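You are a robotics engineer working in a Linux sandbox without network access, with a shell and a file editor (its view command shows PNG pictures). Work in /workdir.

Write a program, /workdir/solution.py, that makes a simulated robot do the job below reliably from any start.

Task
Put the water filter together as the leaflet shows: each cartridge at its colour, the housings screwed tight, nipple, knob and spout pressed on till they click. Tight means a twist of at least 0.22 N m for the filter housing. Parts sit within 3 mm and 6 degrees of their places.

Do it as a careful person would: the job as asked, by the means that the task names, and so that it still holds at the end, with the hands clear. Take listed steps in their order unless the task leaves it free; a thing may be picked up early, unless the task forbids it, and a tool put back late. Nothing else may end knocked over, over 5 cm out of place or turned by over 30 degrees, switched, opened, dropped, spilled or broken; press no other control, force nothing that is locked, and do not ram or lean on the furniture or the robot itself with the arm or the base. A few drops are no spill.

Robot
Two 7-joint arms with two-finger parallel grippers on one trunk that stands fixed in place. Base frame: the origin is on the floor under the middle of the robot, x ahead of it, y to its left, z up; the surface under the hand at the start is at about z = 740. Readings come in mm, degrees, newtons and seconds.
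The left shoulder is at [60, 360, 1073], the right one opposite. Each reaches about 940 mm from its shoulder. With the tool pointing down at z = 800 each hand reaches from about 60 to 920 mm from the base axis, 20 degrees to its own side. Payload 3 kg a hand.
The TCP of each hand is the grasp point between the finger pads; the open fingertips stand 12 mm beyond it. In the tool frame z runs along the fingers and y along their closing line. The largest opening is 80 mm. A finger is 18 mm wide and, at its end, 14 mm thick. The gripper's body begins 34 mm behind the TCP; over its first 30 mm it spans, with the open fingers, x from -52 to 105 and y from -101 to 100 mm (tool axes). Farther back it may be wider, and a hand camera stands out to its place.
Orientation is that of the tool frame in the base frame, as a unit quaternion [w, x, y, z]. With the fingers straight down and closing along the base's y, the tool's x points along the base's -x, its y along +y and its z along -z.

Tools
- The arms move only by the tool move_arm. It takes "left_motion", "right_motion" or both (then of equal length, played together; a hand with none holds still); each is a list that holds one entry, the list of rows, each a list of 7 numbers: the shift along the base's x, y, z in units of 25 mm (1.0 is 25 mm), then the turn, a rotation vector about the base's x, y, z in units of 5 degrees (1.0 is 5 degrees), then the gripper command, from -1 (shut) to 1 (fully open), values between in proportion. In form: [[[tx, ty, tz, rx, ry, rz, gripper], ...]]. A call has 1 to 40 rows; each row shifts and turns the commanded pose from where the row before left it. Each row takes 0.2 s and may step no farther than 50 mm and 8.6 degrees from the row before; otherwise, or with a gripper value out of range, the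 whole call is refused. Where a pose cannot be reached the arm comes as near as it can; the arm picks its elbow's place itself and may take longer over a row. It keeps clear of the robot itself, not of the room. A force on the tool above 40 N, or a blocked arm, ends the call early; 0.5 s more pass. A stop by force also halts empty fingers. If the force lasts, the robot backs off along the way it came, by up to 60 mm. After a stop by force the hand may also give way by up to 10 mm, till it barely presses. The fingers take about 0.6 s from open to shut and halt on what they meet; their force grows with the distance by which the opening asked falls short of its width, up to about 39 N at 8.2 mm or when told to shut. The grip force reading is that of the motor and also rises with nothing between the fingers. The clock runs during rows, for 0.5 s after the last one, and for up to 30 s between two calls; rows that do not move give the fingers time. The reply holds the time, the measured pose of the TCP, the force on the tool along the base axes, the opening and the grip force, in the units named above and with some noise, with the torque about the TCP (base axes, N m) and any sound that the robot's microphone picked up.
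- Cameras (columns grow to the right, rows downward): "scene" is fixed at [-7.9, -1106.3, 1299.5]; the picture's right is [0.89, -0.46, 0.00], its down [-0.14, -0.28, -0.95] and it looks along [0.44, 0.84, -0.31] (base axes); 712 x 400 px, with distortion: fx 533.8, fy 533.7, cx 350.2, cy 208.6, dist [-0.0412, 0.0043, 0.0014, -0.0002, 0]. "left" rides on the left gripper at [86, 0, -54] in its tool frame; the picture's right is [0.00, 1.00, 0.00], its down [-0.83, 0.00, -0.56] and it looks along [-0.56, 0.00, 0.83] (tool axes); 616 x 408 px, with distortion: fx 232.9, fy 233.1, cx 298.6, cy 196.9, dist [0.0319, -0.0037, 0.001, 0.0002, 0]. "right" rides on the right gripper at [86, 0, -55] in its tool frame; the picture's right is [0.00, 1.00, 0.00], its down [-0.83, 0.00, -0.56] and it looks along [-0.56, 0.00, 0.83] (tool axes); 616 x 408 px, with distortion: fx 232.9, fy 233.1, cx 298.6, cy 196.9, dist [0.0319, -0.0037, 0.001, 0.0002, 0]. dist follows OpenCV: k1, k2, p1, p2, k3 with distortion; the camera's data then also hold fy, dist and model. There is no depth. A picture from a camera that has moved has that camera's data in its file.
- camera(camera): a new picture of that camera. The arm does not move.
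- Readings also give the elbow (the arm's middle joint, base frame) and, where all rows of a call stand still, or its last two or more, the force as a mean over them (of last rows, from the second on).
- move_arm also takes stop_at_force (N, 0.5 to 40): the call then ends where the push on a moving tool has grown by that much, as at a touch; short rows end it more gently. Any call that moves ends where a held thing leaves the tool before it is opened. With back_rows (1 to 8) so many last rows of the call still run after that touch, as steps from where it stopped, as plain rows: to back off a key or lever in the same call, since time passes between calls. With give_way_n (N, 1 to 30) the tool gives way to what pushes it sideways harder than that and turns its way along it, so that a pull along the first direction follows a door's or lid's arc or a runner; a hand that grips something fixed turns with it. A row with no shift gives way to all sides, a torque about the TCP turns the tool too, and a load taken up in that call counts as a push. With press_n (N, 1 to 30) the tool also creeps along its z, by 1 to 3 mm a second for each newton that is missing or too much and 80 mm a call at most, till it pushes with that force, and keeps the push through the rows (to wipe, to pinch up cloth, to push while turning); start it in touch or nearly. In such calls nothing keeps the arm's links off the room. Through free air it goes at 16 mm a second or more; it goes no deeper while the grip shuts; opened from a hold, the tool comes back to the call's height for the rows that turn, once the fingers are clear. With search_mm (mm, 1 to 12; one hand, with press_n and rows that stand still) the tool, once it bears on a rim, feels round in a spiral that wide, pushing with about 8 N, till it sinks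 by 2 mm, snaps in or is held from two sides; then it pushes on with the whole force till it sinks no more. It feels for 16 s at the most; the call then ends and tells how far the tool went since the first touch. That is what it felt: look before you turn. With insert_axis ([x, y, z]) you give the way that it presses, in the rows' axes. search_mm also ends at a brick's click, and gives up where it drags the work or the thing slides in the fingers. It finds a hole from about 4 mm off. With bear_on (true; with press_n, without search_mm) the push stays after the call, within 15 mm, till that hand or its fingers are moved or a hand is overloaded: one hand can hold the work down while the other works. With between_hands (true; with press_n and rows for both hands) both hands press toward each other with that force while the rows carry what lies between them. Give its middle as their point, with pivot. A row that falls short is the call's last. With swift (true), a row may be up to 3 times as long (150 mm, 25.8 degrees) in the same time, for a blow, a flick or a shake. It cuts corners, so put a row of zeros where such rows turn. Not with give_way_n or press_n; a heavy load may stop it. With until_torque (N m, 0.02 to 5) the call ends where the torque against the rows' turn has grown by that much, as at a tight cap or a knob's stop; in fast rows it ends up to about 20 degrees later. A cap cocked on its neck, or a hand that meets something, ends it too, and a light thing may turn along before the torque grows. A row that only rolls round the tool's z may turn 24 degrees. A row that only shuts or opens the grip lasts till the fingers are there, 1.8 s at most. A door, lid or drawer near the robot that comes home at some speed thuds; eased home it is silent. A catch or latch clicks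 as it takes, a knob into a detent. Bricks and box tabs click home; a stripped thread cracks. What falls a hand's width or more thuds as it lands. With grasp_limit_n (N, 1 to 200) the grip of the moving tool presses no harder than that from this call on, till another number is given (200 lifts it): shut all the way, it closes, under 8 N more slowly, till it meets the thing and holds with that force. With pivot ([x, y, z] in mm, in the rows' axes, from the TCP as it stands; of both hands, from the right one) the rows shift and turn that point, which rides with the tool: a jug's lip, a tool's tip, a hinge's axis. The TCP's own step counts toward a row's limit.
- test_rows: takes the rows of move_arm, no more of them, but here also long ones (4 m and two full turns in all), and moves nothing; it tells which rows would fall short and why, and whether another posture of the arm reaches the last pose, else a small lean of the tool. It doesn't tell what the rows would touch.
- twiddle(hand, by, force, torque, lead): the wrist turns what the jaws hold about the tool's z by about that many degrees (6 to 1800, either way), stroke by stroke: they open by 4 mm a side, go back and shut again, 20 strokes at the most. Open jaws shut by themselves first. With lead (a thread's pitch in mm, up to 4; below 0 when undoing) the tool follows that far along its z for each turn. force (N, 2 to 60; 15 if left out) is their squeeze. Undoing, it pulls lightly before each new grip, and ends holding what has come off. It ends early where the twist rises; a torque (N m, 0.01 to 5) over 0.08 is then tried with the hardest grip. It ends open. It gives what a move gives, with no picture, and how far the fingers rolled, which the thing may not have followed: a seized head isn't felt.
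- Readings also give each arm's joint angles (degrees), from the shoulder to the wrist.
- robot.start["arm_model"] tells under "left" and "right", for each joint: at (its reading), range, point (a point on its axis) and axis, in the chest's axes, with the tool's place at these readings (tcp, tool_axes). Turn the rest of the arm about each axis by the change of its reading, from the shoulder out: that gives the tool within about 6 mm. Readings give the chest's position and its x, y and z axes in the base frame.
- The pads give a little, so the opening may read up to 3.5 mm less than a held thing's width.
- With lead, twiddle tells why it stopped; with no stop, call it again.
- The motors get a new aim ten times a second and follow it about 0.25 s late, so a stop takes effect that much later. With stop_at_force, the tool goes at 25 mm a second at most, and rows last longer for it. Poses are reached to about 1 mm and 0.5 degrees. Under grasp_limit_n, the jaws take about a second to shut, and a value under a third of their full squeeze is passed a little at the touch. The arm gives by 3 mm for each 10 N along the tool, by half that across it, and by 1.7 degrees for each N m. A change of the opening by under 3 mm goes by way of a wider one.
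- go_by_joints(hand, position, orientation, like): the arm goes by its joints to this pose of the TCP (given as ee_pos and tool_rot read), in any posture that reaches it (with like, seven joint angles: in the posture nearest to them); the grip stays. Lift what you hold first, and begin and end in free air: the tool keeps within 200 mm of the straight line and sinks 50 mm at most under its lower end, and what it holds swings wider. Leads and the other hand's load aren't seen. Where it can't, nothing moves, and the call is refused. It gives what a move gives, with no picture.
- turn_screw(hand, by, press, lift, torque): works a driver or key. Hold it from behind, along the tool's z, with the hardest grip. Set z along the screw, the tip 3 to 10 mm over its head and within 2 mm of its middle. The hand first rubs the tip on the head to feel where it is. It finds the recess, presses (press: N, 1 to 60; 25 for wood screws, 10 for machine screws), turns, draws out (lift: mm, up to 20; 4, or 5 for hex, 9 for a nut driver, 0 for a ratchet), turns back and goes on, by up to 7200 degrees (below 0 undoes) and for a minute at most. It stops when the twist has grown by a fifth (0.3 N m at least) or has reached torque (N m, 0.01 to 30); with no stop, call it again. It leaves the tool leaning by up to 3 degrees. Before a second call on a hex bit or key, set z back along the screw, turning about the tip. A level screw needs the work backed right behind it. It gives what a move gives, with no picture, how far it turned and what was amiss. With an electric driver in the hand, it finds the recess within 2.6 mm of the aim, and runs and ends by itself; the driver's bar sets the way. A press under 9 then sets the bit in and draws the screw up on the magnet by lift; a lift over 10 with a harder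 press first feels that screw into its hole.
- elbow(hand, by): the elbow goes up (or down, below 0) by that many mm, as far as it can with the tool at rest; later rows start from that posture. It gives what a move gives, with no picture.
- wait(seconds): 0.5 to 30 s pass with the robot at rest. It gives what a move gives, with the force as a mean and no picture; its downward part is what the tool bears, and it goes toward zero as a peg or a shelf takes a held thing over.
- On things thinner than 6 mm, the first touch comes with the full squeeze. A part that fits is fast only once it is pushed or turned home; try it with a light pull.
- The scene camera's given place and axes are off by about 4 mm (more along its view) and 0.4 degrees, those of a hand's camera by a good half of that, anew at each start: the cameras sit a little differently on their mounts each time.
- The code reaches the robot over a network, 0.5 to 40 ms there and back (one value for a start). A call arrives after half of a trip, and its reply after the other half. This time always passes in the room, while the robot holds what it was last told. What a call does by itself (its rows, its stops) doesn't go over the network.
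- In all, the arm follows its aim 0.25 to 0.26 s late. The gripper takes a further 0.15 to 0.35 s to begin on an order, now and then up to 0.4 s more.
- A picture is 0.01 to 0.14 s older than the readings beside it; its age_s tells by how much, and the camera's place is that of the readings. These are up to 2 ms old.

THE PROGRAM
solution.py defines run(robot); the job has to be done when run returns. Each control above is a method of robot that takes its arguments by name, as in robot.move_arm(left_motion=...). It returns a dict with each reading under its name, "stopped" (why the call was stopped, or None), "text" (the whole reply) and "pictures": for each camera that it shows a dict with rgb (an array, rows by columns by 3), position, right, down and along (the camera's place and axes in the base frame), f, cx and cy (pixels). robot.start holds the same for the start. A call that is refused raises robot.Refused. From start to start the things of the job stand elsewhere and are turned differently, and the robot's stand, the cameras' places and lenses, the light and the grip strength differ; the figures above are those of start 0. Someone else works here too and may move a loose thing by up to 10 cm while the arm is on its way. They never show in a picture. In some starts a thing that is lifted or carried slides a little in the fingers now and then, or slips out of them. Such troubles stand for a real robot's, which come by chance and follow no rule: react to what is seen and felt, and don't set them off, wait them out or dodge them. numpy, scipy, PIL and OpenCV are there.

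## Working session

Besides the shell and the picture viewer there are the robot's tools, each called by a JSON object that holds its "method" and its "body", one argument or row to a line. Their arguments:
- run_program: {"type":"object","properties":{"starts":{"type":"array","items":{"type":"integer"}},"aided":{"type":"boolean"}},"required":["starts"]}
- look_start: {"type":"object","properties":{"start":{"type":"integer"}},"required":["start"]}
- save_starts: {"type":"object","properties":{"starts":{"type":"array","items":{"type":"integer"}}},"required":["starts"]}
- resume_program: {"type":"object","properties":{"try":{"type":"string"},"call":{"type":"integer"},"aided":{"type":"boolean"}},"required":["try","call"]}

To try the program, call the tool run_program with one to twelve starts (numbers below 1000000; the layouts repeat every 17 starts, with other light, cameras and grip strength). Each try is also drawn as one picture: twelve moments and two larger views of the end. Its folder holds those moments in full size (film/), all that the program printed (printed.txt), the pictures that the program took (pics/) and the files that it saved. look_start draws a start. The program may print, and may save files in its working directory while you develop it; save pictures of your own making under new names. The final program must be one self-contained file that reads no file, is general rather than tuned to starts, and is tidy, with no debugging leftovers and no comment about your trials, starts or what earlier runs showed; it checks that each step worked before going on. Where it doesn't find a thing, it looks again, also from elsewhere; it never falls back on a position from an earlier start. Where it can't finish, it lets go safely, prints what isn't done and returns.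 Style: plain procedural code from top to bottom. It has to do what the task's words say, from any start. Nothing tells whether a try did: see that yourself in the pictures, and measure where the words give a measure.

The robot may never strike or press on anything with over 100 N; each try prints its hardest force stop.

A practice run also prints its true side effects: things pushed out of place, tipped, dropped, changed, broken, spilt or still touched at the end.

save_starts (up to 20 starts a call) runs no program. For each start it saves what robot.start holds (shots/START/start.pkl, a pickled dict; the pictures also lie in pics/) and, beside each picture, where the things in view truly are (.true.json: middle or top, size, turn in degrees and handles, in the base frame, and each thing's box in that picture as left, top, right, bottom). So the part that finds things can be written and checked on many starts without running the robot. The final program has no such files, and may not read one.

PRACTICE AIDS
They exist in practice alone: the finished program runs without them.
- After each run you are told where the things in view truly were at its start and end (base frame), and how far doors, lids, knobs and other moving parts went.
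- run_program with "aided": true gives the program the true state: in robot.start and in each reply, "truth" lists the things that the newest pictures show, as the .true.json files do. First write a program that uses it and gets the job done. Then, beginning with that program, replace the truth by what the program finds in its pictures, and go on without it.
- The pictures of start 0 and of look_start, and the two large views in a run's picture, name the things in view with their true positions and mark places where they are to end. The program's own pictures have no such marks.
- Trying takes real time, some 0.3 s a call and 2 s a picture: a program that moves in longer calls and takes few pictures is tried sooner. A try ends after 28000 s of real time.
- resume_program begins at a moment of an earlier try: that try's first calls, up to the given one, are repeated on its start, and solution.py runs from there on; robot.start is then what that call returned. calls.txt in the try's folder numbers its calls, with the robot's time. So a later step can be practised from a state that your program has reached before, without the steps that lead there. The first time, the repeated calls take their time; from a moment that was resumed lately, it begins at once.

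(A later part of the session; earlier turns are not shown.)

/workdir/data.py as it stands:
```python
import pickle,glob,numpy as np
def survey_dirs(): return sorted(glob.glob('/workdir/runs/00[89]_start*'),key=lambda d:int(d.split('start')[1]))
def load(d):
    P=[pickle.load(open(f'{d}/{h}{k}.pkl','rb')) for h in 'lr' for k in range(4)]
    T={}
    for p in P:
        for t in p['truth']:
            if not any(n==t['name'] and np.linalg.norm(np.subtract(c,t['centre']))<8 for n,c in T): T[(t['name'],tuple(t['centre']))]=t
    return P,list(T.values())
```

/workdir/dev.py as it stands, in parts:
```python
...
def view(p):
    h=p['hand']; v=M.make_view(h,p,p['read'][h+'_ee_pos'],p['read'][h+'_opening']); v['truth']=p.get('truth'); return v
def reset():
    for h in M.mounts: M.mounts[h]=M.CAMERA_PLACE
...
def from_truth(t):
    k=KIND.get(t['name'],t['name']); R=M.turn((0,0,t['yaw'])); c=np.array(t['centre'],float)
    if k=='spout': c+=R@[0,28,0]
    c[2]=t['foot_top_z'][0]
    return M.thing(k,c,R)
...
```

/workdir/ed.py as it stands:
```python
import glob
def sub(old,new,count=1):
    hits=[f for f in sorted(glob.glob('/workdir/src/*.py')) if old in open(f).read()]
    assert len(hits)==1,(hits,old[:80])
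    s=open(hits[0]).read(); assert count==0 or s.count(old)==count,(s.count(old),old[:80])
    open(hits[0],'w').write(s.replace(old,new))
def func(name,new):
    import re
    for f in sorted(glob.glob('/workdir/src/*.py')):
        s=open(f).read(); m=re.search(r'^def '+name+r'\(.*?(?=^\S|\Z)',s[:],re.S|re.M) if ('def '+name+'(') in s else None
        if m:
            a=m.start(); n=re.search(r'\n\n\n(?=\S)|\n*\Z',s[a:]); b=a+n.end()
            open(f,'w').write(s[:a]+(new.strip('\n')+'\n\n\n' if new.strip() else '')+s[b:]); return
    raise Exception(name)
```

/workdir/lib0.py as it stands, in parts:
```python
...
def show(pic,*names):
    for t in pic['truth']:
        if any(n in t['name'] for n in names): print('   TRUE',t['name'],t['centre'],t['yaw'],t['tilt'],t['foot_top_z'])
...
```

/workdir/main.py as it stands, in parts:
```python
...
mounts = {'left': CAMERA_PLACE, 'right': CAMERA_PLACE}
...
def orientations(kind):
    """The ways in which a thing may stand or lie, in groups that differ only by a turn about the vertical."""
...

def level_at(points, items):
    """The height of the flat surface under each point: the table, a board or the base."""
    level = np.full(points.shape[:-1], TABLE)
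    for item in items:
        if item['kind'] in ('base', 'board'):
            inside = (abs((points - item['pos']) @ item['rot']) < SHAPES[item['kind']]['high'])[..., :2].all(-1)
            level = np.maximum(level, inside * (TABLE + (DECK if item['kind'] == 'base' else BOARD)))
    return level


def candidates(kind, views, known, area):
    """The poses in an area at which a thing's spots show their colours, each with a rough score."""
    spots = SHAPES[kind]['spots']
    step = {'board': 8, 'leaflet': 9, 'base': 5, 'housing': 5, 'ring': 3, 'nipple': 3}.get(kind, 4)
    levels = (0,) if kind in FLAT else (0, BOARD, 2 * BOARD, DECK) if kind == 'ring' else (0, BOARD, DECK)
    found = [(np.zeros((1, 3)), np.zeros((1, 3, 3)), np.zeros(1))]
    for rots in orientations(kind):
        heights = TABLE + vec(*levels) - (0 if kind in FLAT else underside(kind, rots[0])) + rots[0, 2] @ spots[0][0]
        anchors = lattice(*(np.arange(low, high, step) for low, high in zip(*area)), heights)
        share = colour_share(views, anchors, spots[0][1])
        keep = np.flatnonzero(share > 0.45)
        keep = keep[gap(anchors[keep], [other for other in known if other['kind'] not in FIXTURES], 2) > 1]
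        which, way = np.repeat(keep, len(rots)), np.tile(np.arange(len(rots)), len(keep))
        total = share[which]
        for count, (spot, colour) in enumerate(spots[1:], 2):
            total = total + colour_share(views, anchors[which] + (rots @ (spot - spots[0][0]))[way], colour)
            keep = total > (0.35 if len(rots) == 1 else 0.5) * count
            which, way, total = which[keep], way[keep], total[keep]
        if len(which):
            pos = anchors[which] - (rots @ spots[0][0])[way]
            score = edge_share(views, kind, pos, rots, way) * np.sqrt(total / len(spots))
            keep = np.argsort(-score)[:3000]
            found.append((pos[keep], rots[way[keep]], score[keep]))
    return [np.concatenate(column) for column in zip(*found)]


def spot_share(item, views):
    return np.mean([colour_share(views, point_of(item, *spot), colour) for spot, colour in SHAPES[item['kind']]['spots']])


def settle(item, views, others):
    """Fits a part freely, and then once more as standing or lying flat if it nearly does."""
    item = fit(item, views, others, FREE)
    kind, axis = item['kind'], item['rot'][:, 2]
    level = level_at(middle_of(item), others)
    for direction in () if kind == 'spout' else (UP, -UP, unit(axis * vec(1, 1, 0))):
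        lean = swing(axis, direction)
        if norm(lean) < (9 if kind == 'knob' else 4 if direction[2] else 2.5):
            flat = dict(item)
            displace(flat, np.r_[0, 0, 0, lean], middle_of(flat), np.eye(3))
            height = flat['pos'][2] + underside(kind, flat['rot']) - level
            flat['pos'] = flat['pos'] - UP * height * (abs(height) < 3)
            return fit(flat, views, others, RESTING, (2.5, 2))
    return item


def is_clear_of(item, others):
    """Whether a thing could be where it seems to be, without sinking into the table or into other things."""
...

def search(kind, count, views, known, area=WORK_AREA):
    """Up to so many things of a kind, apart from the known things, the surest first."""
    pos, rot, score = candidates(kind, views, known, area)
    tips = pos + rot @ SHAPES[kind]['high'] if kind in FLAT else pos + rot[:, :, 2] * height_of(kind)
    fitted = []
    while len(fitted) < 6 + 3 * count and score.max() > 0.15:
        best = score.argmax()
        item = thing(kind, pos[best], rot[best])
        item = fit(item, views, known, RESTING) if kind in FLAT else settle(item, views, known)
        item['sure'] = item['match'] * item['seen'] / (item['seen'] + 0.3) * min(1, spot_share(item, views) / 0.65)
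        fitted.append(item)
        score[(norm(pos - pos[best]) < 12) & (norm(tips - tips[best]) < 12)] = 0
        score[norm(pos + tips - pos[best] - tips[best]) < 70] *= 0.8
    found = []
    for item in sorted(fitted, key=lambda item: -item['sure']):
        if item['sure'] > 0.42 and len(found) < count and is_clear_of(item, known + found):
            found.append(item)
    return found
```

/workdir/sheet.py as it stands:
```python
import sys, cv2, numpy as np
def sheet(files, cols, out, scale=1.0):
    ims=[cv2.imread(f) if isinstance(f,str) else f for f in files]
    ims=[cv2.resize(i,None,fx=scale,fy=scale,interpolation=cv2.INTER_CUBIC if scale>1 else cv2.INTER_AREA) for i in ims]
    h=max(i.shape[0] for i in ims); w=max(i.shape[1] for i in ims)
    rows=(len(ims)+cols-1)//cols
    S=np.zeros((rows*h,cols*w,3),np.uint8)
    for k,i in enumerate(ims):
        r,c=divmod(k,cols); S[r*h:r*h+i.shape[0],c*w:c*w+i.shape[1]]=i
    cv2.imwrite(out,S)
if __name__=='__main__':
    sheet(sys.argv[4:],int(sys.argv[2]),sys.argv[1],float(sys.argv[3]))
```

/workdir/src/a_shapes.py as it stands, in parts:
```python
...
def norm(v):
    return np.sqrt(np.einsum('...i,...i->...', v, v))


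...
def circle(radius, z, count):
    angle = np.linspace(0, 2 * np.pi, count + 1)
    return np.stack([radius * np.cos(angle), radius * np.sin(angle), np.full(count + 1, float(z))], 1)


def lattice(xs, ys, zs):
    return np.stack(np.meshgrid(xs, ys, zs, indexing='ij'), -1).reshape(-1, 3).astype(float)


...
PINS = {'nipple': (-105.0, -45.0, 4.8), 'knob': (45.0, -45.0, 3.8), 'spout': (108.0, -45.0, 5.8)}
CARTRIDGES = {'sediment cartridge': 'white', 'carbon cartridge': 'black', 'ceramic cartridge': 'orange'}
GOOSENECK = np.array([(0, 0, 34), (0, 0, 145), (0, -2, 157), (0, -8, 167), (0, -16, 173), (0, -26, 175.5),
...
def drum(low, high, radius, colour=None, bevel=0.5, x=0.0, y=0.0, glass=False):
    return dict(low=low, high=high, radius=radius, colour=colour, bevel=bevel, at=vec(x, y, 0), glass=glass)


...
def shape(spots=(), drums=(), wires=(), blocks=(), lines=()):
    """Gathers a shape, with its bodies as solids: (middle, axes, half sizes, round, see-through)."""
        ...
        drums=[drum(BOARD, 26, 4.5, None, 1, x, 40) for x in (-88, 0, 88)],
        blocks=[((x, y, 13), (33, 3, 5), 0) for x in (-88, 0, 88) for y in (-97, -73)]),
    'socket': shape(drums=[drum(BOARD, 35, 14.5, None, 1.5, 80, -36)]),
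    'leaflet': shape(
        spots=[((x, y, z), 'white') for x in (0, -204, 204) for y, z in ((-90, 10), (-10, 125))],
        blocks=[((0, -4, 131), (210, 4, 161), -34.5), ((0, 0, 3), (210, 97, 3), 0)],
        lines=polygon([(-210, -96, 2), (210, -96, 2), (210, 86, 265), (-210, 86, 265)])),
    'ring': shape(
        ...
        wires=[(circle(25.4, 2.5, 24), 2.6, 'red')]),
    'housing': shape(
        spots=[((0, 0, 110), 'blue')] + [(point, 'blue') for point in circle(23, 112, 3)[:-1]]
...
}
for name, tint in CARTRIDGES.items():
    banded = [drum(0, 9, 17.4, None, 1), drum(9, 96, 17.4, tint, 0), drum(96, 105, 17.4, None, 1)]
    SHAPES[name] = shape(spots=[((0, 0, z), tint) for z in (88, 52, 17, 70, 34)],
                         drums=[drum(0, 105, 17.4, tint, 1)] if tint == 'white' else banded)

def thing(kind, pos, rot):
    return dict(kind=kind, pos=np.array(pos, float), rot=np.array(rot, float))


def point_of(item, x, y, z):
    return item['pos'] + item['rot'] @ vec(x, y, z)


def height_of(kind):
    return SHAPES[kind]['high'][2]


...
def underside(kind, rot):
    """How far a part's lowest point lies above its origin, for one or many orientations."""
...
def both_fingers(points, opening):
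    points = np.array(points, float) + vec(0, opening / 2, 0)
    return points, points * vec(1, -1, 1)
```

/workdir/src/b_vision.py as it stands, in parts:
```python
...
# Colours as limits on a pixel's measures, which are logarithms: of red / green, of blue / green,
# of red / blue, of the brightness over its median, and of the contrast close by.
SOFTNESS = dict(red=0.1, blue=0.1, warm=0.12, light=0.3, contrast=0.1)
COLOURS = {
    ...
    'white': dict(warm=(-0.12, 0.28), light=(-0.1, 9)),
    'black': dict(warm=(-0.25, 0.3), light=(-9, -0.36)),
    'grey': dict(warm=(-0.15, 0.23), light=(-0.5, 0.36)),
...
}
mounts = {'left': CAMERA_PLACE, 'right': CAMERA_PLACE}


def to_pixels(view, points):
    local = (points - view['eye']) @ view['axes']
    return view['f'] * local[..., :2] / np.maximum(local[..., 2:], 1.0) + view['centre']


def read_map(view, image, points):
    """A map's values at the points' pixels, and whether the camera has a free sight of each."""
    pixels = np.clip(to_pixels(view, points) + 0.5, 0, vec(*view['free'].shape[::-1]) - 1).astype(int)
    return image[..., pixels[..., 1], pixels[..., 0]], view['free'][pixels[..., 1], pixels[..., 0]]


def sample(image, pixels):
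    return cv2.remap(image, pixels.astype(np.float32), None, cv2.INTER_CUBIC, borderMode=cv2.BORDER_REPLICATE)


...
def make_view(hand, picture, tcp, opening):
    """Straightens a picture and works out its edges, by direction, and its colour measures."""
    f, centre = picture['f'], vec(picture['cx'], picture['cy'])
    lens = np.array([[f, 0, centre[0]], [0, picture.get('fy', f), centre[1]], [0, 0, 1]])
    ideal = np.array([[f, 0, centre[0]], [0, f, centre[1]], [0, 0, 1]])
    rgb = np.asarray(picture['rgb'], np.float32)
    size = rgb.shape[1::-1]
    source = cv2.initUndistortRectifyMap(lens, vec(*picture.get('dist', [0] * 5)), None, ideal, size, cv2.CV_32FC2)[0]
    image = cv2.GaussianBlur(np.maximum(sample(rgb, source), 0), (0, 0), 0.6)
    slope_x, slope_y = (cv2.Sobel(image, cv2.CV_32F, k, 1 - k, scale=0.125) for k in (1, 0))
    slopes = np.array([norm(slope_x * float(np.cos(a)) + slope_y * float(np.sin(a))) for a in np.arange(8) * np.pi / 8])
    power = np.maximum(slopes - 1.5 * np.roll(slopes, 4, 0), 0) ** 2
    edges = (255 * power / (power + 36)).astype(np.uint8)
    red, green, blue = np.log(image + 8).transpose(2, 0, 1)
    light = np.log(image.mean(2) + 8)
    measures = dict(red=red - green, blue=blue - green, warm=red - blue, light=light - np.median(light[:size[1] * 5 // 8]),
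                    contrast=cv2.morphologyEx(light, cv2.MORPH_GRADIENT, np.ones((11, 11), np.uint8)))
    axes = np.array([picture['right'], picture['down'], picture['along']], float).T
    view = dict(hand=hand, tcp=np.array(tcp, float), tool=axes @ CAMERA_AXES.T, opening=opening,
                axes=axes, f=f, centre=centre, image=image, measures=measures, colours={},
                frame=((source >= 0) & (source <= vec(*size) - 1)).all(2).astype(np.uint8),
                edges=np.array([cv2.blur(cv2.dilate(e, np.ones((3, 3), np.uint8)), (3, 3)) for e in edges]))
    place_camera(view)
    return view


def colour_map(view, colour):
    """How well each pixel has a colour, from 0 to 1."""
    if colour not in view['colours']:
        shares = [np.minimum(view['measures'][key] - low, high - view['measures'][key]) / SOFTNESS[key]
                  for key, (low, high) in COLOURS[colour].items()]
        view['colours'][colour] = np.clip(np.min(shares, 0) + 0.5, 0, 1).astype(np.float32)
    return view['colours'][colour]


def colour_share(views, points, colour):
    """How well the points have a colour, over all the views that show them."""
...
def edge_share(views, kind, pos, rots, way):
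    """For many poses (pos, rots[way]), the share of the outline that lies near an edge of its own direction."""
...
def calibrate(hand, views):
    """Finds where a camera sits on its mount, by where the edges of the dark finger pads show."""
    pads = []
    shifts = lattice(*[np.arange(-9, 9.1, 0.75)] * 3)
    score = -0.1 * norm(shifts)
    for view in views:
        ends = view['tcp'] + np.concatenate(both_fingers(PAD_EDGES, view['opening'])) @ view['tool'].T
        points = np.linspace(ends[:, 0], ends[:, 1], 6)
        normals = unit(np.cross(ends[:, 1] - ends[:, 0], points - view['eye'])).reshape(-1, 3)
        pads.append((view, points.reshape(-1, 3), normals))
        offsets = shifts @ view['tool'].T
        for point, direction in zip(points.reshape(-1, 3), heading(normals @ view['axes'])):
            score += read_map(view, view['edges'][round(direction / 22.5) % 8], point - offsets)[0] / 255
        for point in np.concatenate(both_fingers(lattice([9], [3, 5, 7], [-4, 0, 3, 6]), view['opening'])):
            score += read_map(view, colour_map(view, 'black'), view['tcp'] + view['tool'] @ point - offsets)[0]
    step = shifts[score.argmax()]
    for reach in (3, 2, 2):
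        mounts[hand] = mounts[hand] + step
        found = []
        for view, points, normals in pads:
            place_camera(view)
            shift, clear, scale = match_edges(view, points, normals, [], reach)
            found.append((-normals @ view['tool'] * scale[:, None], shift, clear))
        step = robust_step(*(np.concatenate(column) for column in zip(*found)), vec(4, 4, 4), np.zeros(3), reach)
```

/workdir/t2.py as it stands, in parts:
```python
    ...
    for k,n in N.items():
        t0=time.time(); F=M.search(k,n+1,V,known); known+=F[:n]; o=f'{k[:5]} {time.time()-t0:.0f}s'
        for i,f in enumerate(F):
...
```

View /workdir/v/c.png

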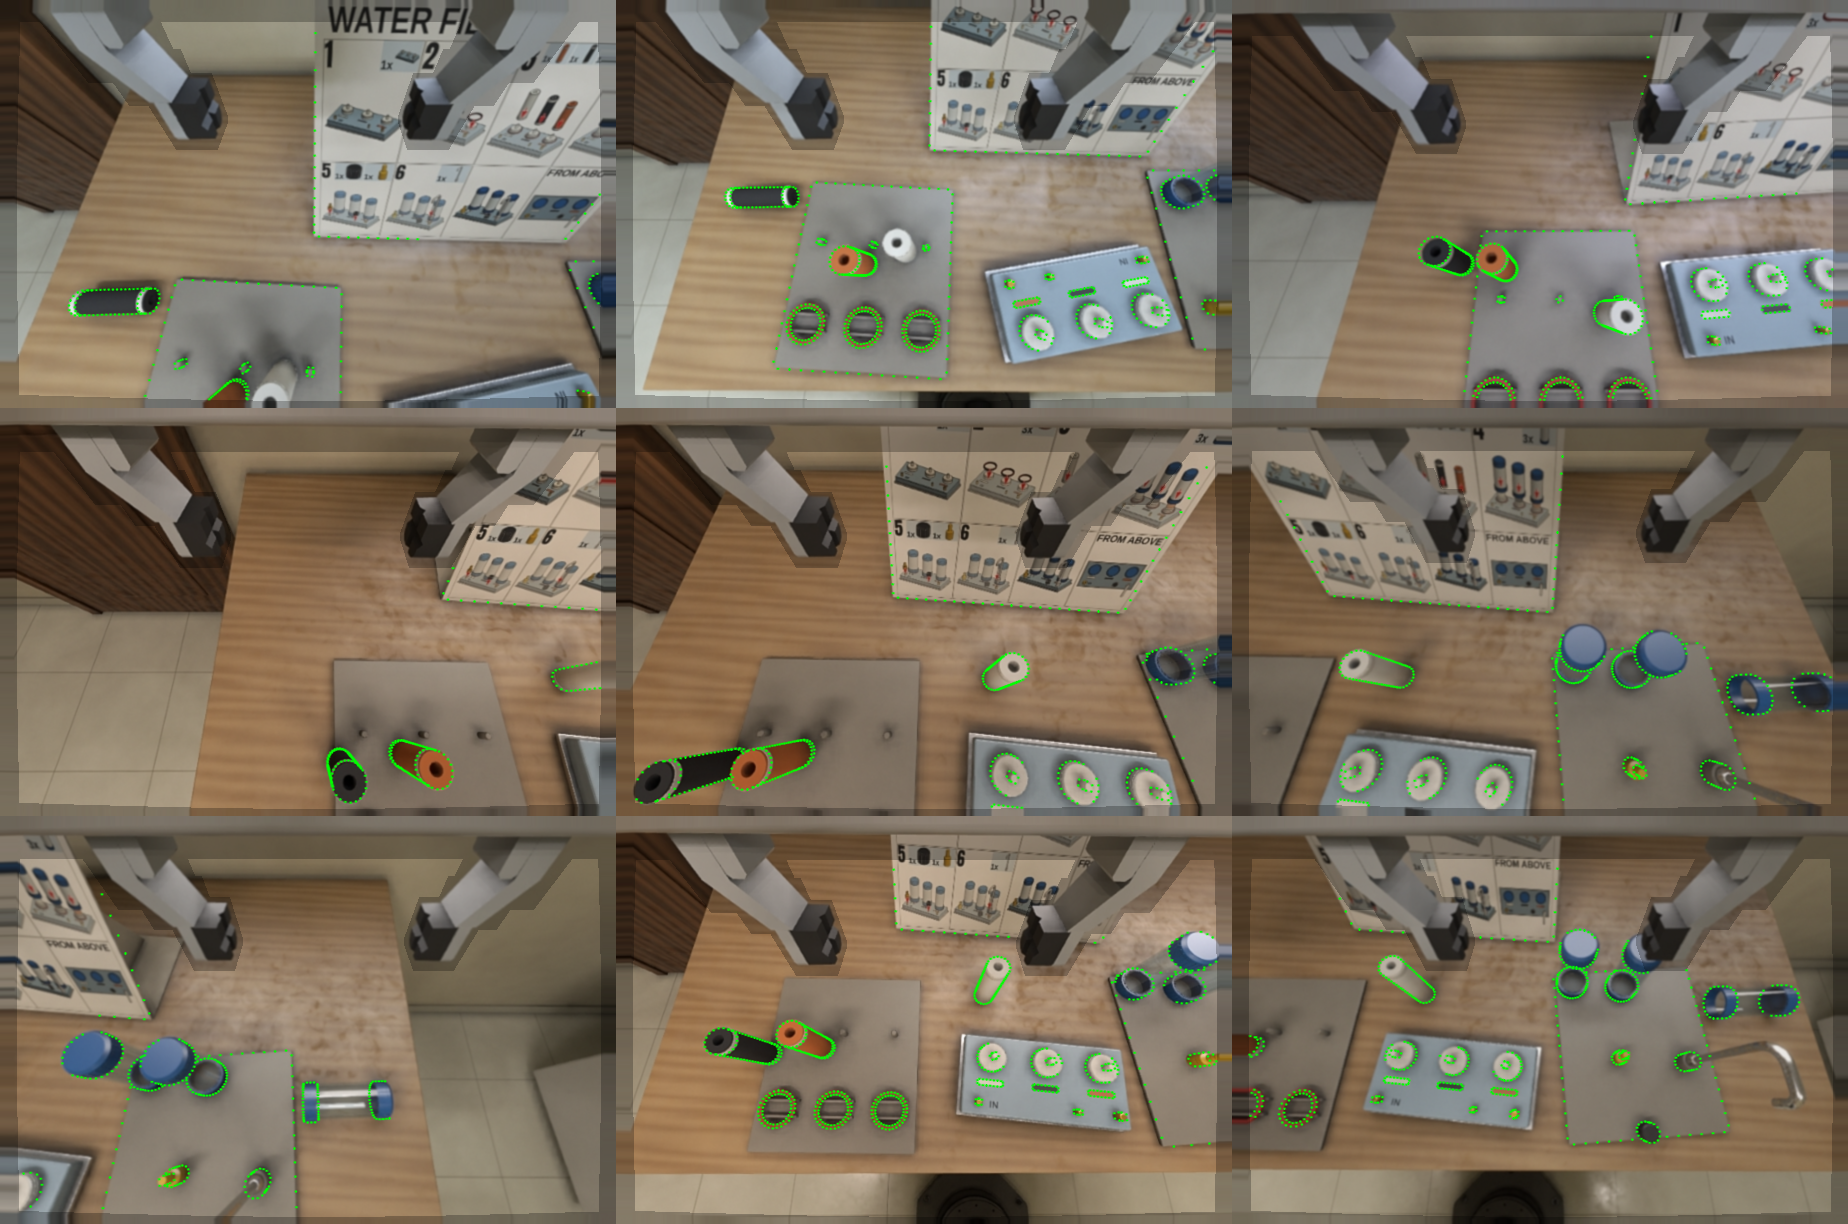

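```bash
cd /workdir && cat > t6.py <<'E'
from dev import *
R=[]
for d in survey_dirs():
    reset(); P,T=load(d); V=[view(p) for p in P]
    for h in M.mounts:
        W=[v for v in V if v['hand']==h]; M.calibrate(h,W); F=[];B=[];D=[]
        for v in W:
            f=lambda pts:M.sample(v['image'],M.to_pixels(v,v['tcp']+np.concatenate(M.both_fingers(pts,80))@v['tool'].T)[None])[0].mean(0)
            F.append(f(M.lattice([9],[11.5],[-4,0,4]))); D.append(f([(9,15,-11),(9,18,-15),(9,21,-19)]))
            for t in T:
                if 'board' in t['name']:
                    b=from_truth(t); X=M.lattice([-110,-50,0,50,110],[-130,0,130],[8])@b['rot'].T+b['pos']; c,fr=M.read_map(v,v['image'].transpose(2,0,1),X); B+=list(c.T[fr])
        g=lambda c:[np.log((c[0]+8)/(c[1]+8)),np.log((c[2]+8)/(c[1]+8))]
        R.append(g(np.mean(F,0))+g(np.mean(D,0))+g(np.median(B,0)))
R=np.array(R); print(R.mean(0),R.std(0)*100,(R[:,4:]-R[:,:2]).std(0)*100,(R[:,4:]-R[:,2:4]).std(0)*100,(R[:,4:]-R[:,2:4]).mean(0)*100)
E
python t6.py
```

```text
[-0.02 -0.02 -0.02 -0.01  0.02 -0.04] [2.9  2.98 2.89 2.96 3.32 3.56] [1.01 1.86] [1.07 1.96] [ 3.38 -2.52]
```

```bash
cd /workdir && python - <<'E'
from ed import *
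sub("""# of red / blue, of the brightness over its median, and of the contrast close by.
SOFTNESS = dict(red=0.1, blue=0.1, warm=0.12, light=0.3, contrast=0.1)""","""# of red / blue, of the brightness over its median and over its surroundings, and of the contrast close by.
SOFTNESS = dict(red=0.1, blue=0.1, warm=0.12, light=0.3, peak=0.12, contrast=0.1)""")
sub("""    'black': dict(""","""    'bright': dict(warm=(-0.12, 0.22), light=(0.08, 9), peak=(0.08, 9)),
    'black': dict(""")
sub("mounts = {'left': CAMERA_PLACE, 'right': CAMERA_PLACE}","mounts = {'left': CAMERA_PLACE, 'right': CAMERA_PLACE}\ncasts = {'left': {}, 'right': {}}")
sub("    slope_x, slope_y =","    image *= float(np.clip(130 / (1 + np.median(image[:size[1] * 5 // 8])), 0.8, 1.6))\n    slope_x, slope_y =")
sub("                    contrast=cv2","                    peak=light - cv2.blur(light, (71, 71)),\n                    contrast=cv2")
sub("""        shares = [np.minimum(view['measures'][key] - low, high - view['measures'][key]) / SOFTNESS[key]
                  for key, (low, high) in COLOURS[colour].items()]""","""        shares = []
        for key, (low, high) in COLOURS[colour].items():
            measure = view['measures'][key] - casts[view['hand']].get(key, 0)
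            shares.append(np.minimum(measure - low, high - measure) / SOFTNESS[key])""")
sub('''    """Finds where a camera sits on its mount, by where the edges of the dark finger pads show."""''','''    """Finds a camera's place on its mount from the dark finger pads, and its colour cast from the white fingers."""''')
sub("vec(4, 4, 4), np.zeros(3), reach)\n","""vec(4, 4, 4), np.zeros(3), reach)
    white = np.concatenate(both_fingers([(9, 11.5, 0), (9, 15, -11), (9, 18, -15), (9, 21, -19)], views[0]['opening']))
    for key in ('red', 'blue', 'warm'):
        casts[hand][key] = float(np.mean([read_map(view, view['measures'][key], view['tcp'] + white @ view['tool'].T)[0]
                                          for view in views]))
    for view in views:
        view['colours'].clear()
""")
sub("""    SHAPES[name] = shape(spots=[((0, 0, z), tint) for z in (88, 52, 17, 70, 34)],
                         drums=[drum(0, 105, 17.4, tint, 1)] if tint == 'white' else banded)""","""    SHAPES[name] = shape(spots=[((0, 0, z), tint) for z in (88, 52, 17, 70, 34)], drums=banded)""")
sub("for name, tint in CARTRIDGES.items():","for name, tint in (('carbon cartridge', 'black'), ('ceramic cartridge', 'orange')):")
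sub("CARTRIDGES = {'sediment cartridge': 'white', 'carbon cartridge': 'black', 'ceramic cartridge': 'orange'}","CARTRIDGES = ['sediment cartridge', 'carbon cartridge', 'ceramic cartridge']")
sub("""    'housing': shape(""","""    'sediment cartridge': shape(
        spots=[((10, 0, 96), 'bright')] + [((0, 0, z), 'white') for z in (17, 52, 70, 34)],
        drums=[drum(0, 105, 17.4, 'white', 1)]),
    'housing': shape(""")
sub("blocks=[((x, y, 13), (33, 3, 5), 0) for x in (-88, 0, 88) for y in (-97, -73)]","blocks=[((x, -85, 12), (33, 15, 4), 0) for x in (-88, 0, 88)]")
sub("((-90, 10), (-10, 125))","((-90, 10), (-20, 125))")
sub("((0, -4, 131), (210, 4, 161), -34.5)","((0, -12, 131), (210, 4, 156), -31.5)")
sub("(210, 86, 265), (-210, 86, 265)","(210, 65, 265), (-210, 65, 265)")
func('level_at','''
def level_at(points, items):
    """The height of the flat surface under each point: the table, a board, a rack or the base."""
    level = np.full(points.shape[:-1], TABLE)
    for item in items:
        for middle, _, half, is_round, _ in SHAPES[item['kind']]['solids'] if item['kind'] != 'leaflet' else ():
            inside = (abs((points - item['pos']) @ item['rot'] - middle) < half)[..., :2].all(-1) & (not is_round)
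            level = np.maximum(level, inside * (TABLE + middle[2] + half[2]))
    return level
''')
func('candidates','''
def candidates(kind, rots, views, known, area):
    """The best places in an area for a thing in some orientations, by colours and edges, with their scores."""
    spots = SHAPES[kind]['spots']
    step = {'board': 8, 'leaflet': 9, 'base': 5, 'housing': 5, 'ring': 3, 'nipple': 3}.get(kind, 4)
    levels = (0,) if kind in FLAT else (0, BOARD, 2 * BOARD, DECK) if kind == 'ring' else (0, BOARD, DECK)
    heights = TABLE + vec(*levels) - (0 if kind in FLAT else underside(kind, rots[0])) + rots[0, 2] @ spots[0][0]
    anchors = lattice(*(np.arange(low, high, step) for low, high in zip(*area)), heights)
    for leaflet in (other for other in known if other['kind'] == 'leaflet'):
        behind = (anchors - leaflet['pos']) @ leaflet['rot'] + vec(0, 96, 0)
        anchors = anchors[(behind[:, 1] < 0) | (abs(behind[:, 0]) > 210 + behind[:, 1] / 4)]
    share = colour_share(views, anchors, spots[0][1])
    seeds = np.flatnonzero(share > 0.45)
    seeds = seeds[gap(anchors[seeds], [other for other in known if other['kind'] not in FIXTURES], 2) > 1]
    found = [(np.zeros((1, 3)), rots[:1], np.zeros(1))]
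    for batch in np.array_split(seeds, 1 + len(seeds) * len(rots) // 150000):
        which, way = np.repeat(batch, len(rots)), np.tile(np.arange(len(rots)), len(batch))
        total = share[which]
        for count, (spot, colour) in enumerate(spots[1:], 2):
            total = total + colour_share(views, anchors[which] + (rots @ (spot - spots[0][0]))[way], colour)
            keep = total > (0.35 if len(rots) == 1 else 0.55) * count - 0.1
            which, way, total = which[keep], way[keep], total[keep]
        if len(which):
            pos = anchors[which] - (rots @ spots[0][0])[way]
            score = edge_share(views, kind, pos, rots, way) * np.sqrt(total / len(spots))
            keep = np.argsort(-score)[:2000]
            found.append((pos[keep], rots[way[keep]], score[keep]))
    return found
''')
func('search','''
def search(kind, count, views, known, area=WORK_AREA):
    """Up to so many things of a kind, apart from the known things: standing ones first, then lying ones."""
    fitted, found = [], []
    groups = orientations(kind)
    for stage in (groups[:1], groups[1:]) if len(groups) > 1 and kind != 'knob' else (groups,):
        rough = [batch for rots in stage for batch in candidates(kind, rots, views, known, area)]
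        pos, rot, score = (np.concatenate(column) for column in zip(*rough))
        tips = pos + rot @ SHAPES[kind]['low'] if kind in FLAT + ('spout',) else pos + rot[:, :, 2] * height_of(kind)
        for _ in range(4 + 3 * count):
            best = score.argmax()
            if score[best] < 0.12:
                break
            fitted.append(rate(settle(thing(kind, pos[best], rot[best]), views, known), views))
            score[(norm(pos - pos[best]) < 7.5) & (norm(tips - tips[best]) < 7.5)] = 0
            score[norm(pos + tips - pos[best] - tips[best]) < 70] *= 0.75
        found = []
        for item in sorted(fitted, key=lambda item: -item['sure']):
            if item['sure'] > 0.4 and len(found) < count and is_clear_of(item, known + found):
                found.append(item)
        if len(found) == count and found[-1]['sure'] > (0.45 if kind == 'spout' else 0.56):
            break
    return found
''')
func('spot_share','''
def rate(item, views):
    """A fitted thing with how sure it is, by its edges, its colours and how much of it is in sight."""
    colours = [colour_share(views, point_of(item, *spot), colour) for spot, colour in SHAPES[item['kind']]['spots']]
    return dict(item, sure=item['match'] * item['seen'] / (item['seen'] + 0.25) * min(1, np.mean(colours) / 0.6))
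''')
sub('''    """Fits a part freely, and then once more as standing or lying flat if it nearly does."""
''','''    """Fits a thing as standing or lying flat if it nearly does, and else freely."""
    if item['kind'] in FLAT:
        return fit(item, views, others, RESTING)
''')
sub("(9 if kind == 'knob' else","(9 if kind in ('knob', 'ring') else")
sub("(abs(height) < 3)","(abs(height) < 4.5)")
s=open('t2.py').read()
s=s.replace("F=M.search(k,n+1,V,known)","F=M.search(k,n,V,known,*[(c[:2]-25,c[:2]+25) for o in known if o['kind']=='socket' and k=='spout' for c in [M.point_of(o,80,-36,0)]])")
open('t2.py','w').write(s)
E
export OMP_NUM_THREADS=1; python t2.py 1,2,3,4,5,6,7,8 & sleep 1; python t2.py 9,10,11,12,13,14,15,16; wait
```

```text
9 base 2s 0.73/2.1 | leafl 1s 0.70/1.6 | board 1s 0.62/0.9 0.61/1.8 [1 0.42 0.06] [-1 0.01 0.39] | ring 1s 0.72/0.9 0.67/1.1 0.64/1.4 | housi 2s 0.62/2.2 0.59/1.4 0.55/1.7 | ceram 1s 0.60/0.8 | carbo 2s 0.74/0.7/t90 | sedim 1s 0.63/0.8 | nippl 0s 0.67/1.6 | spout 0s 0.54/3.0/t2 | knob 1s 0.85/1.6
1 base 2s 0.73/0.8 | leafl 1s 0.76/1.8 | board 3s 0.63/1.0 0.60/0.1 [1 0.45 0.10] [-1 0.10 0.54] | ring 1s 0.79/1.6 0.76/1.5 0.75/1.2 | housi 2s 0.64/3.0/t90 0.63/1.5 0.61/0.9 | ceram 1s 0.73/0.9 | carbo 2s 0.77/1.3/t90 | sedim 0s 0.67/0.7 | nippl 0s 0.68/0.9 | spout 1s 0.64/1.2 | knob 1s 0.71/0.7/t90
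10 base 2s 0.73/1.3 | leafl 1s 0.70/2.2 | board 3s 0.59/1.7 0.54/0.2 [-1 0.01 0.59] [1 0.43 0.06] | ring 1s 0.78/2.3 0.75/2.7 0.72/2.1 | housi 1s 0.75/0.7 0.75/0.7 0.74/0.5 | ceram 1s 0.64/1.5 | carbo 1s 0.75/1.5 | sedim 1s 0.69/0.6 | nippl 1s 0.74/0.2 | spout 1s 0.71/1.1/t1 | knob 1s 0.90/1.9
2 base 2s 0.78/1.1 | leafl 1s 0.73/3.4 | board 2s 0.67/1.9 0.63/1.3 [1 0.60 0.06] [-1 0.10 0.65] | ring 1s 0.77/1.6 0.76/1.2 0.75/1.2 | housi 1s 0.74/1.0 0.72/1.1 0.72/1.2 | ceram 1s 0.75/2.0 | carbo 2s 0.77/2.5/t90 | sedim 2s 0.81/0.9/t90 | nippl 0s 0.72/0.9 | spout 1s 0.70/1.0 | knob 1s 0.85/0.7
11 base 2s 0.76/1.5 | leafl 1s 0.66/3.6 | board 2s 0.65/2.1 0.61/0.6 [1 0.61 0.13] [-1 0.08 0.53] | ring 1s 0.77/1.7 0.76/1.6 0.75/2.2 | housi 1s 0.70/1.5 0.66/1.3 0.61/1.0 | ceram 1s 0.73/1.8 | carbo 1s 0.80/2.0 | sedim 0s 0.68/0.9 | nippl 0s 0.63/0.7 | spout 1s 0.69/0.4 | knob 1s 0.88/0.2
3 base 2s 0.77/0.9 | leafl 1s 0.76/1.1 | board 1s 0.69/1.1 0.63/1.3 [1 0.38 0.06] [-1 0.09 0.35] | ring 1s 0.74/1.9 0.73/1.4 0.73/1.3 | housi 2s 0.68/2.5/t90 0.64/0.7 0.64/0.8 | ceram 1s 0.66/0.3 | carbo 1s 0.81/0.9 | sedim 1s 0.68/0.9 | nippl 0s 0.62/0.8 | spout 0s 0.55/2.9/t2 | knob 1s 0.68/0.4
12 base 2s 0.67/2.3 | leafl 1s 0.69/0.8 | board 2s 0.54/1.7 0.50/0.8 [1 0.39 0.11] [-1 0.04 0.40] | ring 1s 0.71/2.3 0.70/2.0 0.68/1.7 | housi 2s 0.56/0.9 0.53/1.5 0.48/1.2 | ceram 1s 0.61/1.2 | carbo 1s 0.70/0.8 | sedim 2s 0.74/1.5/t71 | nippl 1s 0.54/1.5 | spout 0s 0.54/3.0/t2 | knob 1s 0.75/1.3/t21
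4 base 2s 0.63/1.4 | leafl 1s 0.65/3.0 | board 2s 0.64/0.4 0.64/1.2 [1 0.41 0.05] [-1 0.01 0.48] | ring 1s 0.77/0.9 0.75/1.0 0.75/1.0 | housi 2s 0.64/1.7/t90 0.64/1.5 0.55/2.1/t90 | ceram 1s 0.65/1.1 | carbo 1s 0.67/7.6!! | sedim 1s 0.67/0.7 | nippl 0s 0.58/2.0 | spout 1s 0.57/2.8/t2 | knob 1s 0.74/1.6
13 base 2s 0.77/1.0 | leafl 1s 0.70/1.8 | board 1s 0.64/1.6 0.59/2.2 [1 0.56 0.07] [-1 0.01 0.49] | ring 1s 0.74/2.1 0.70/1.8 0.70/2.0 | housi 2s 0.74/0.7 0.69/0.8 0.66/1.5/t90 | ceram 1s 0.68/1.4 | carbo 1s 0.76/1.1 | sedim 1s 0.72/1.6 | nippl 0s 0.70/1.7 | spout 1s 0.68/1.8/t1 | knob 1s 0.84/2.1/t18
5 base 2s 0.70/1.0 | leafl 1s 0.72/0.2 | board 1s 0.59/2.6 0.50/0.8 [1 0.51 0.04] [-1 0.01 0.43] | ring 1s 0.77/1.4 0.71/1.6 0.68/1.8 | housi 2s 0.62/2.1/t90 0.57/1.5 0.52/1.5 | ceram 1s 0.75/1.9 | carbo 1s 0.79/1.6 | sedim 1s 0.64/0.9 | nippl 0s 0.67/1.1 | spout 1s 0.61/1.3/t2 | knob 1s 0.83/1.0
14 base 2s 0.78/1.4 | leafl 1s 0.72/3.7 | board 2s 0.66/0.8 0.61/0.8 [1 0.56 0.04] [-1 0.01 0.53] | ring 1s 0.78/1.8 0.76/1.3 0.74/1.2 | housi 1s 0.75/0.8 0.70/0.4 0.63/0.9 | ceram 1s 0.70/1.0 | carbo 1s 0.79/1.4 | sedim 2s 0.84/1.2/t90 | nippl 0s 0.71/0.8 | spout 1s 0.62/1.1/t1 | knob 1s 0.92/0.6
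6 base 2s 0.54/2.6 | leafl 1s 0.68/1.0 | board 2s 0.61/1.6 0.54/2.7 [1 0.47 0.06] [-1 0.04 0.40] | ring 1s 0.72/1.1 0.71/1.8 0.69/1.8 | housi 2s 0.61/1.7 0.57/2.8 0.52/1.7 | ceram 1s 0.68/1.8 | carbo 1s 0.73/1.4 | sedim 2s 0.41/2.7 | nippl 1s MISSING | spout 1s 0.58/3.2/t1 | knob 1s 0.70/2.9
15 base 2s 0.70/2.1 | leafl 1s 0.65/2.7 | board 3s 0.56/1.8 0.53/3.7 [1 0.38 0.07] [-1 0.10 0.58] | ring 1s 0.77/2.1 0.73/2.3 0.73/2.5 | housi 1s 0.71/1.4 0.66/0.5 0.62/1.5 | ceram 1s 0.72/2.3 | carbo 1s 0.71/2.5 | sedim 1s 0.63/1.6 | nippl 0s 0.61/1.8 | spout 1s 0.70/1.8 | knob 1s 0.76/2.2/t24
7 base 2s 0.73/1.2 | leafl 1s 0.74/1.0 | board 2s 0.60/1.1 0.54/1.1 [1 0.48 0.06] [-1 0.04 0.43] | ring 1s 0.75/1.3 0.75/1.3 0.72/0.8 | housi 2s 0.65/1.6/t90 0.60/2.2 0.53/1.2/t90 | ceram 1s 0.68/1.2 | carbo 1s 0.78/1.9 | sedim 1s 0.71/1.7 | nippl 0s 0.61/1.8 | spout 1s 0.62/2.3 | knob 1s 0.81/2.1
16 base 2s 0.76/1.3 | leafl 1s 0.69/2.9 | board 2s 0.65/0.9 0.53/0.1 [1 0.57 0.06] [-1 0.08 0.47] | ring 1s 0.80/0.9 0.79/0.9 0.78/1.1 | housi 1s 0.64/0.9 0.63/0.9 0.61/0.9 | ceram 1s 0.76/0.6 | carbo 1s 0.77/1.3 | sedim 0s 0.71/0.6 | nippl 0s 0.69/0.2 | spout 1s 0.55/0.5/t1 | knob 1s 0.75/0.6
8 base 2s 0.73/0.8 | leafl 1s 0.72/2.2 | board 2s 0.69/0.7 0.66/0.6 [1 0.60 0.05] [-1 0.04 0.37] | ring 1s 0.74/1.1 0.72/1.1 0.69/1.2 | housi 2s 0.62/1.3 0.59/1.3 0.53/1.2/t90 | ceram 1s 0.74/0.6 | carbo 1s 0.80/1.1 | sedim 2s 0.78/0.8/t90 | nippl 0s 0.66/1.6 | spout 0s 0.56/2.0/t2 | knob 1s 0.78/1.2
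```

```bash
cd /workdir && cat > t7.py <<'E'
from dev import *
ims=[]
def pad(v):
    s=4; im=cv2.resize((255*(np.clip(v['image'],0,255)/255)**.7).astype(np.uint8)[...,::-1],None,fx=s,fy=s,interpolation=cv2.INTER_CUBIC)
    e=v['tcp']+np.concatenate(M.both_fingers(M.PAD_EDGES,v['opening']))@v['tool'].T
    for u in M.to_pixels(v,np.linspace(e[:,0],e[:,1],4).reshape(-1,3)): cv2.circle(im,tuple(np.round((u+.5)*s-.5).astype(int).tolist()),2,(0,255,0),-1)
    return np.hstack([im[235*s:345*s,120*s:230*s],im[370*s:480*s,:][:0] if 0 else im[235*s:345*s,365*s:475*s]])
for d in survey_dirs():
    s=int(d.split('start')[1]); reset(); P,T=load(d); V=[view(p) for p in P]; st=pickle.load(open(f'shots/{s}/start.pkl','rb')); o=[]
    for h in M.mounts:
        W=[v for v in V if v['hand']==h]; M.calibrate(h,W); a=M.mounts[h]; reset()
        v=M.make_view(h,st['pictures'][h],st[h+'_ee_pos'],st[h+'_opening']); M.calibrate(h,[v]); o+=[a,M.mounts[h]-a]
        if np.linalg.norm(o[-1])>1: ims+=[pad(W[0]),pad(v)]
    print(s,*o)
sheet(ims[:4],2,'v/c.png')
k,_=pickle.load(open('v/known4.pkl','rb')); print([(i['pos'],i['rot'][:,2]) for i in k if 'carbon' in i['kind']],[t for t in load('runs/008_start4')[1] if 'carbon' in t['name']])
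E
python t7.py
```

```text
1 [ 86.23   1.51 -58.09] [-0.05 -0.02  0.06] [ 86.71  -0.56 -54.91] [ 0.01  0.02 -0.02]
2 [ 87.01   0.98 -56.49] [-0.   -0.01  0.02] [ 86.14  -0.32 -55.81] [ 0.04 -0.01 -0.03]
3 [ 83.09   3.45 -53.62] [-0.02  0.02  0.01] [ 84.07  -0.49 -54.79] [ 0.05 -0.01 -0.03]
4 [ 84.65   0.09 -54.39] [-0.03 -0.01  0.  ] [ 87.85  -1.1  -54.46] [ 0.04 -0.03 -0.01]
5 [ 81.9   -0.86 -54.87] [-0.01 -0.01  0.09] [ 86.7    2.87 -56.42] [-0.01  0.02  0.  ]
6 [ 87.8    0.98 -59.1 ] [ 0.01 -0.01 -0.08] [ 85.63   1.26 -50.25] [ 0.01  0.   -0.  ]
7 [ 83.99   1.31 -53.6 ] [-0.01 -0.02  0.04] [ 84.16   0.87 -55.97] [ 0.02  0.01 -0.05]
8 [ 84.06   0.6  -58.38] [-0.02 -0.01  0.  ] [ 85.71  -0.22 -59.02] [-0.03  0.01  0.03]
9 [ 84.18  -2.01 -51.76] [ 0.04 -0.01  0.  ] [ 84.13  -1.33 -58.03] [0. 0. 0.]
10 [ 87.48  -2.48 -56.14] [ 0.   -0.02 -0.04] [ 84.33   0.41 -54.52] [ 0.07 -0.   -0.04]
11 [ 84.09  -0.31 -54.94] [-0.01 -0.01  0.04] [ 85.37  -1.97 -56.28] [ 0.01  0.01 -0.02]
12 [ 84.24  -1.29 -53.01] [ 0.01 -0.02  0.08] [ 85.95  -1.5  -55.67] [-0.01 -0.    0.  ]
13 [ 85.65  -0.42 -56.15] [ 0.02  0.   -0.07] [ 87.06  -1.88 -56.2 ] [0.01 0.01 0.02]
14 [ 82.6   -1.29 -53.95] [-0.03 -0.01  0.01] [ 86.43  -1.04 -51.09] [ 0.   -0.01 -0.01]
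15 [ 85.24  -0.34 -55.8 ] [ 0.01 -0.03 -0.04] [ 88.06   1.22 -62.67] [-0.03  0.01  0.04]
16 [ 83.11   0.14 -51.89] [-0.03 -0.02  0.02] [ 82.7   -0.07 -50.51] [ 0.01 -0.02 -0.02]Traceback (most recent call last):
  File "/workdir/t7.py", line 15, in <module>
    sheet(ims[:4],2,'v/c.png')
    ~~~~~^^^^^^^^^^^^^^^^^^^^^
  File "/workdir/sheet.py", line 5, in sheet
    h=max(i.shape[0] for i in ims); w=max(i.shape[1] for i in ims)
ValueError: max() iterable argument is empty
```

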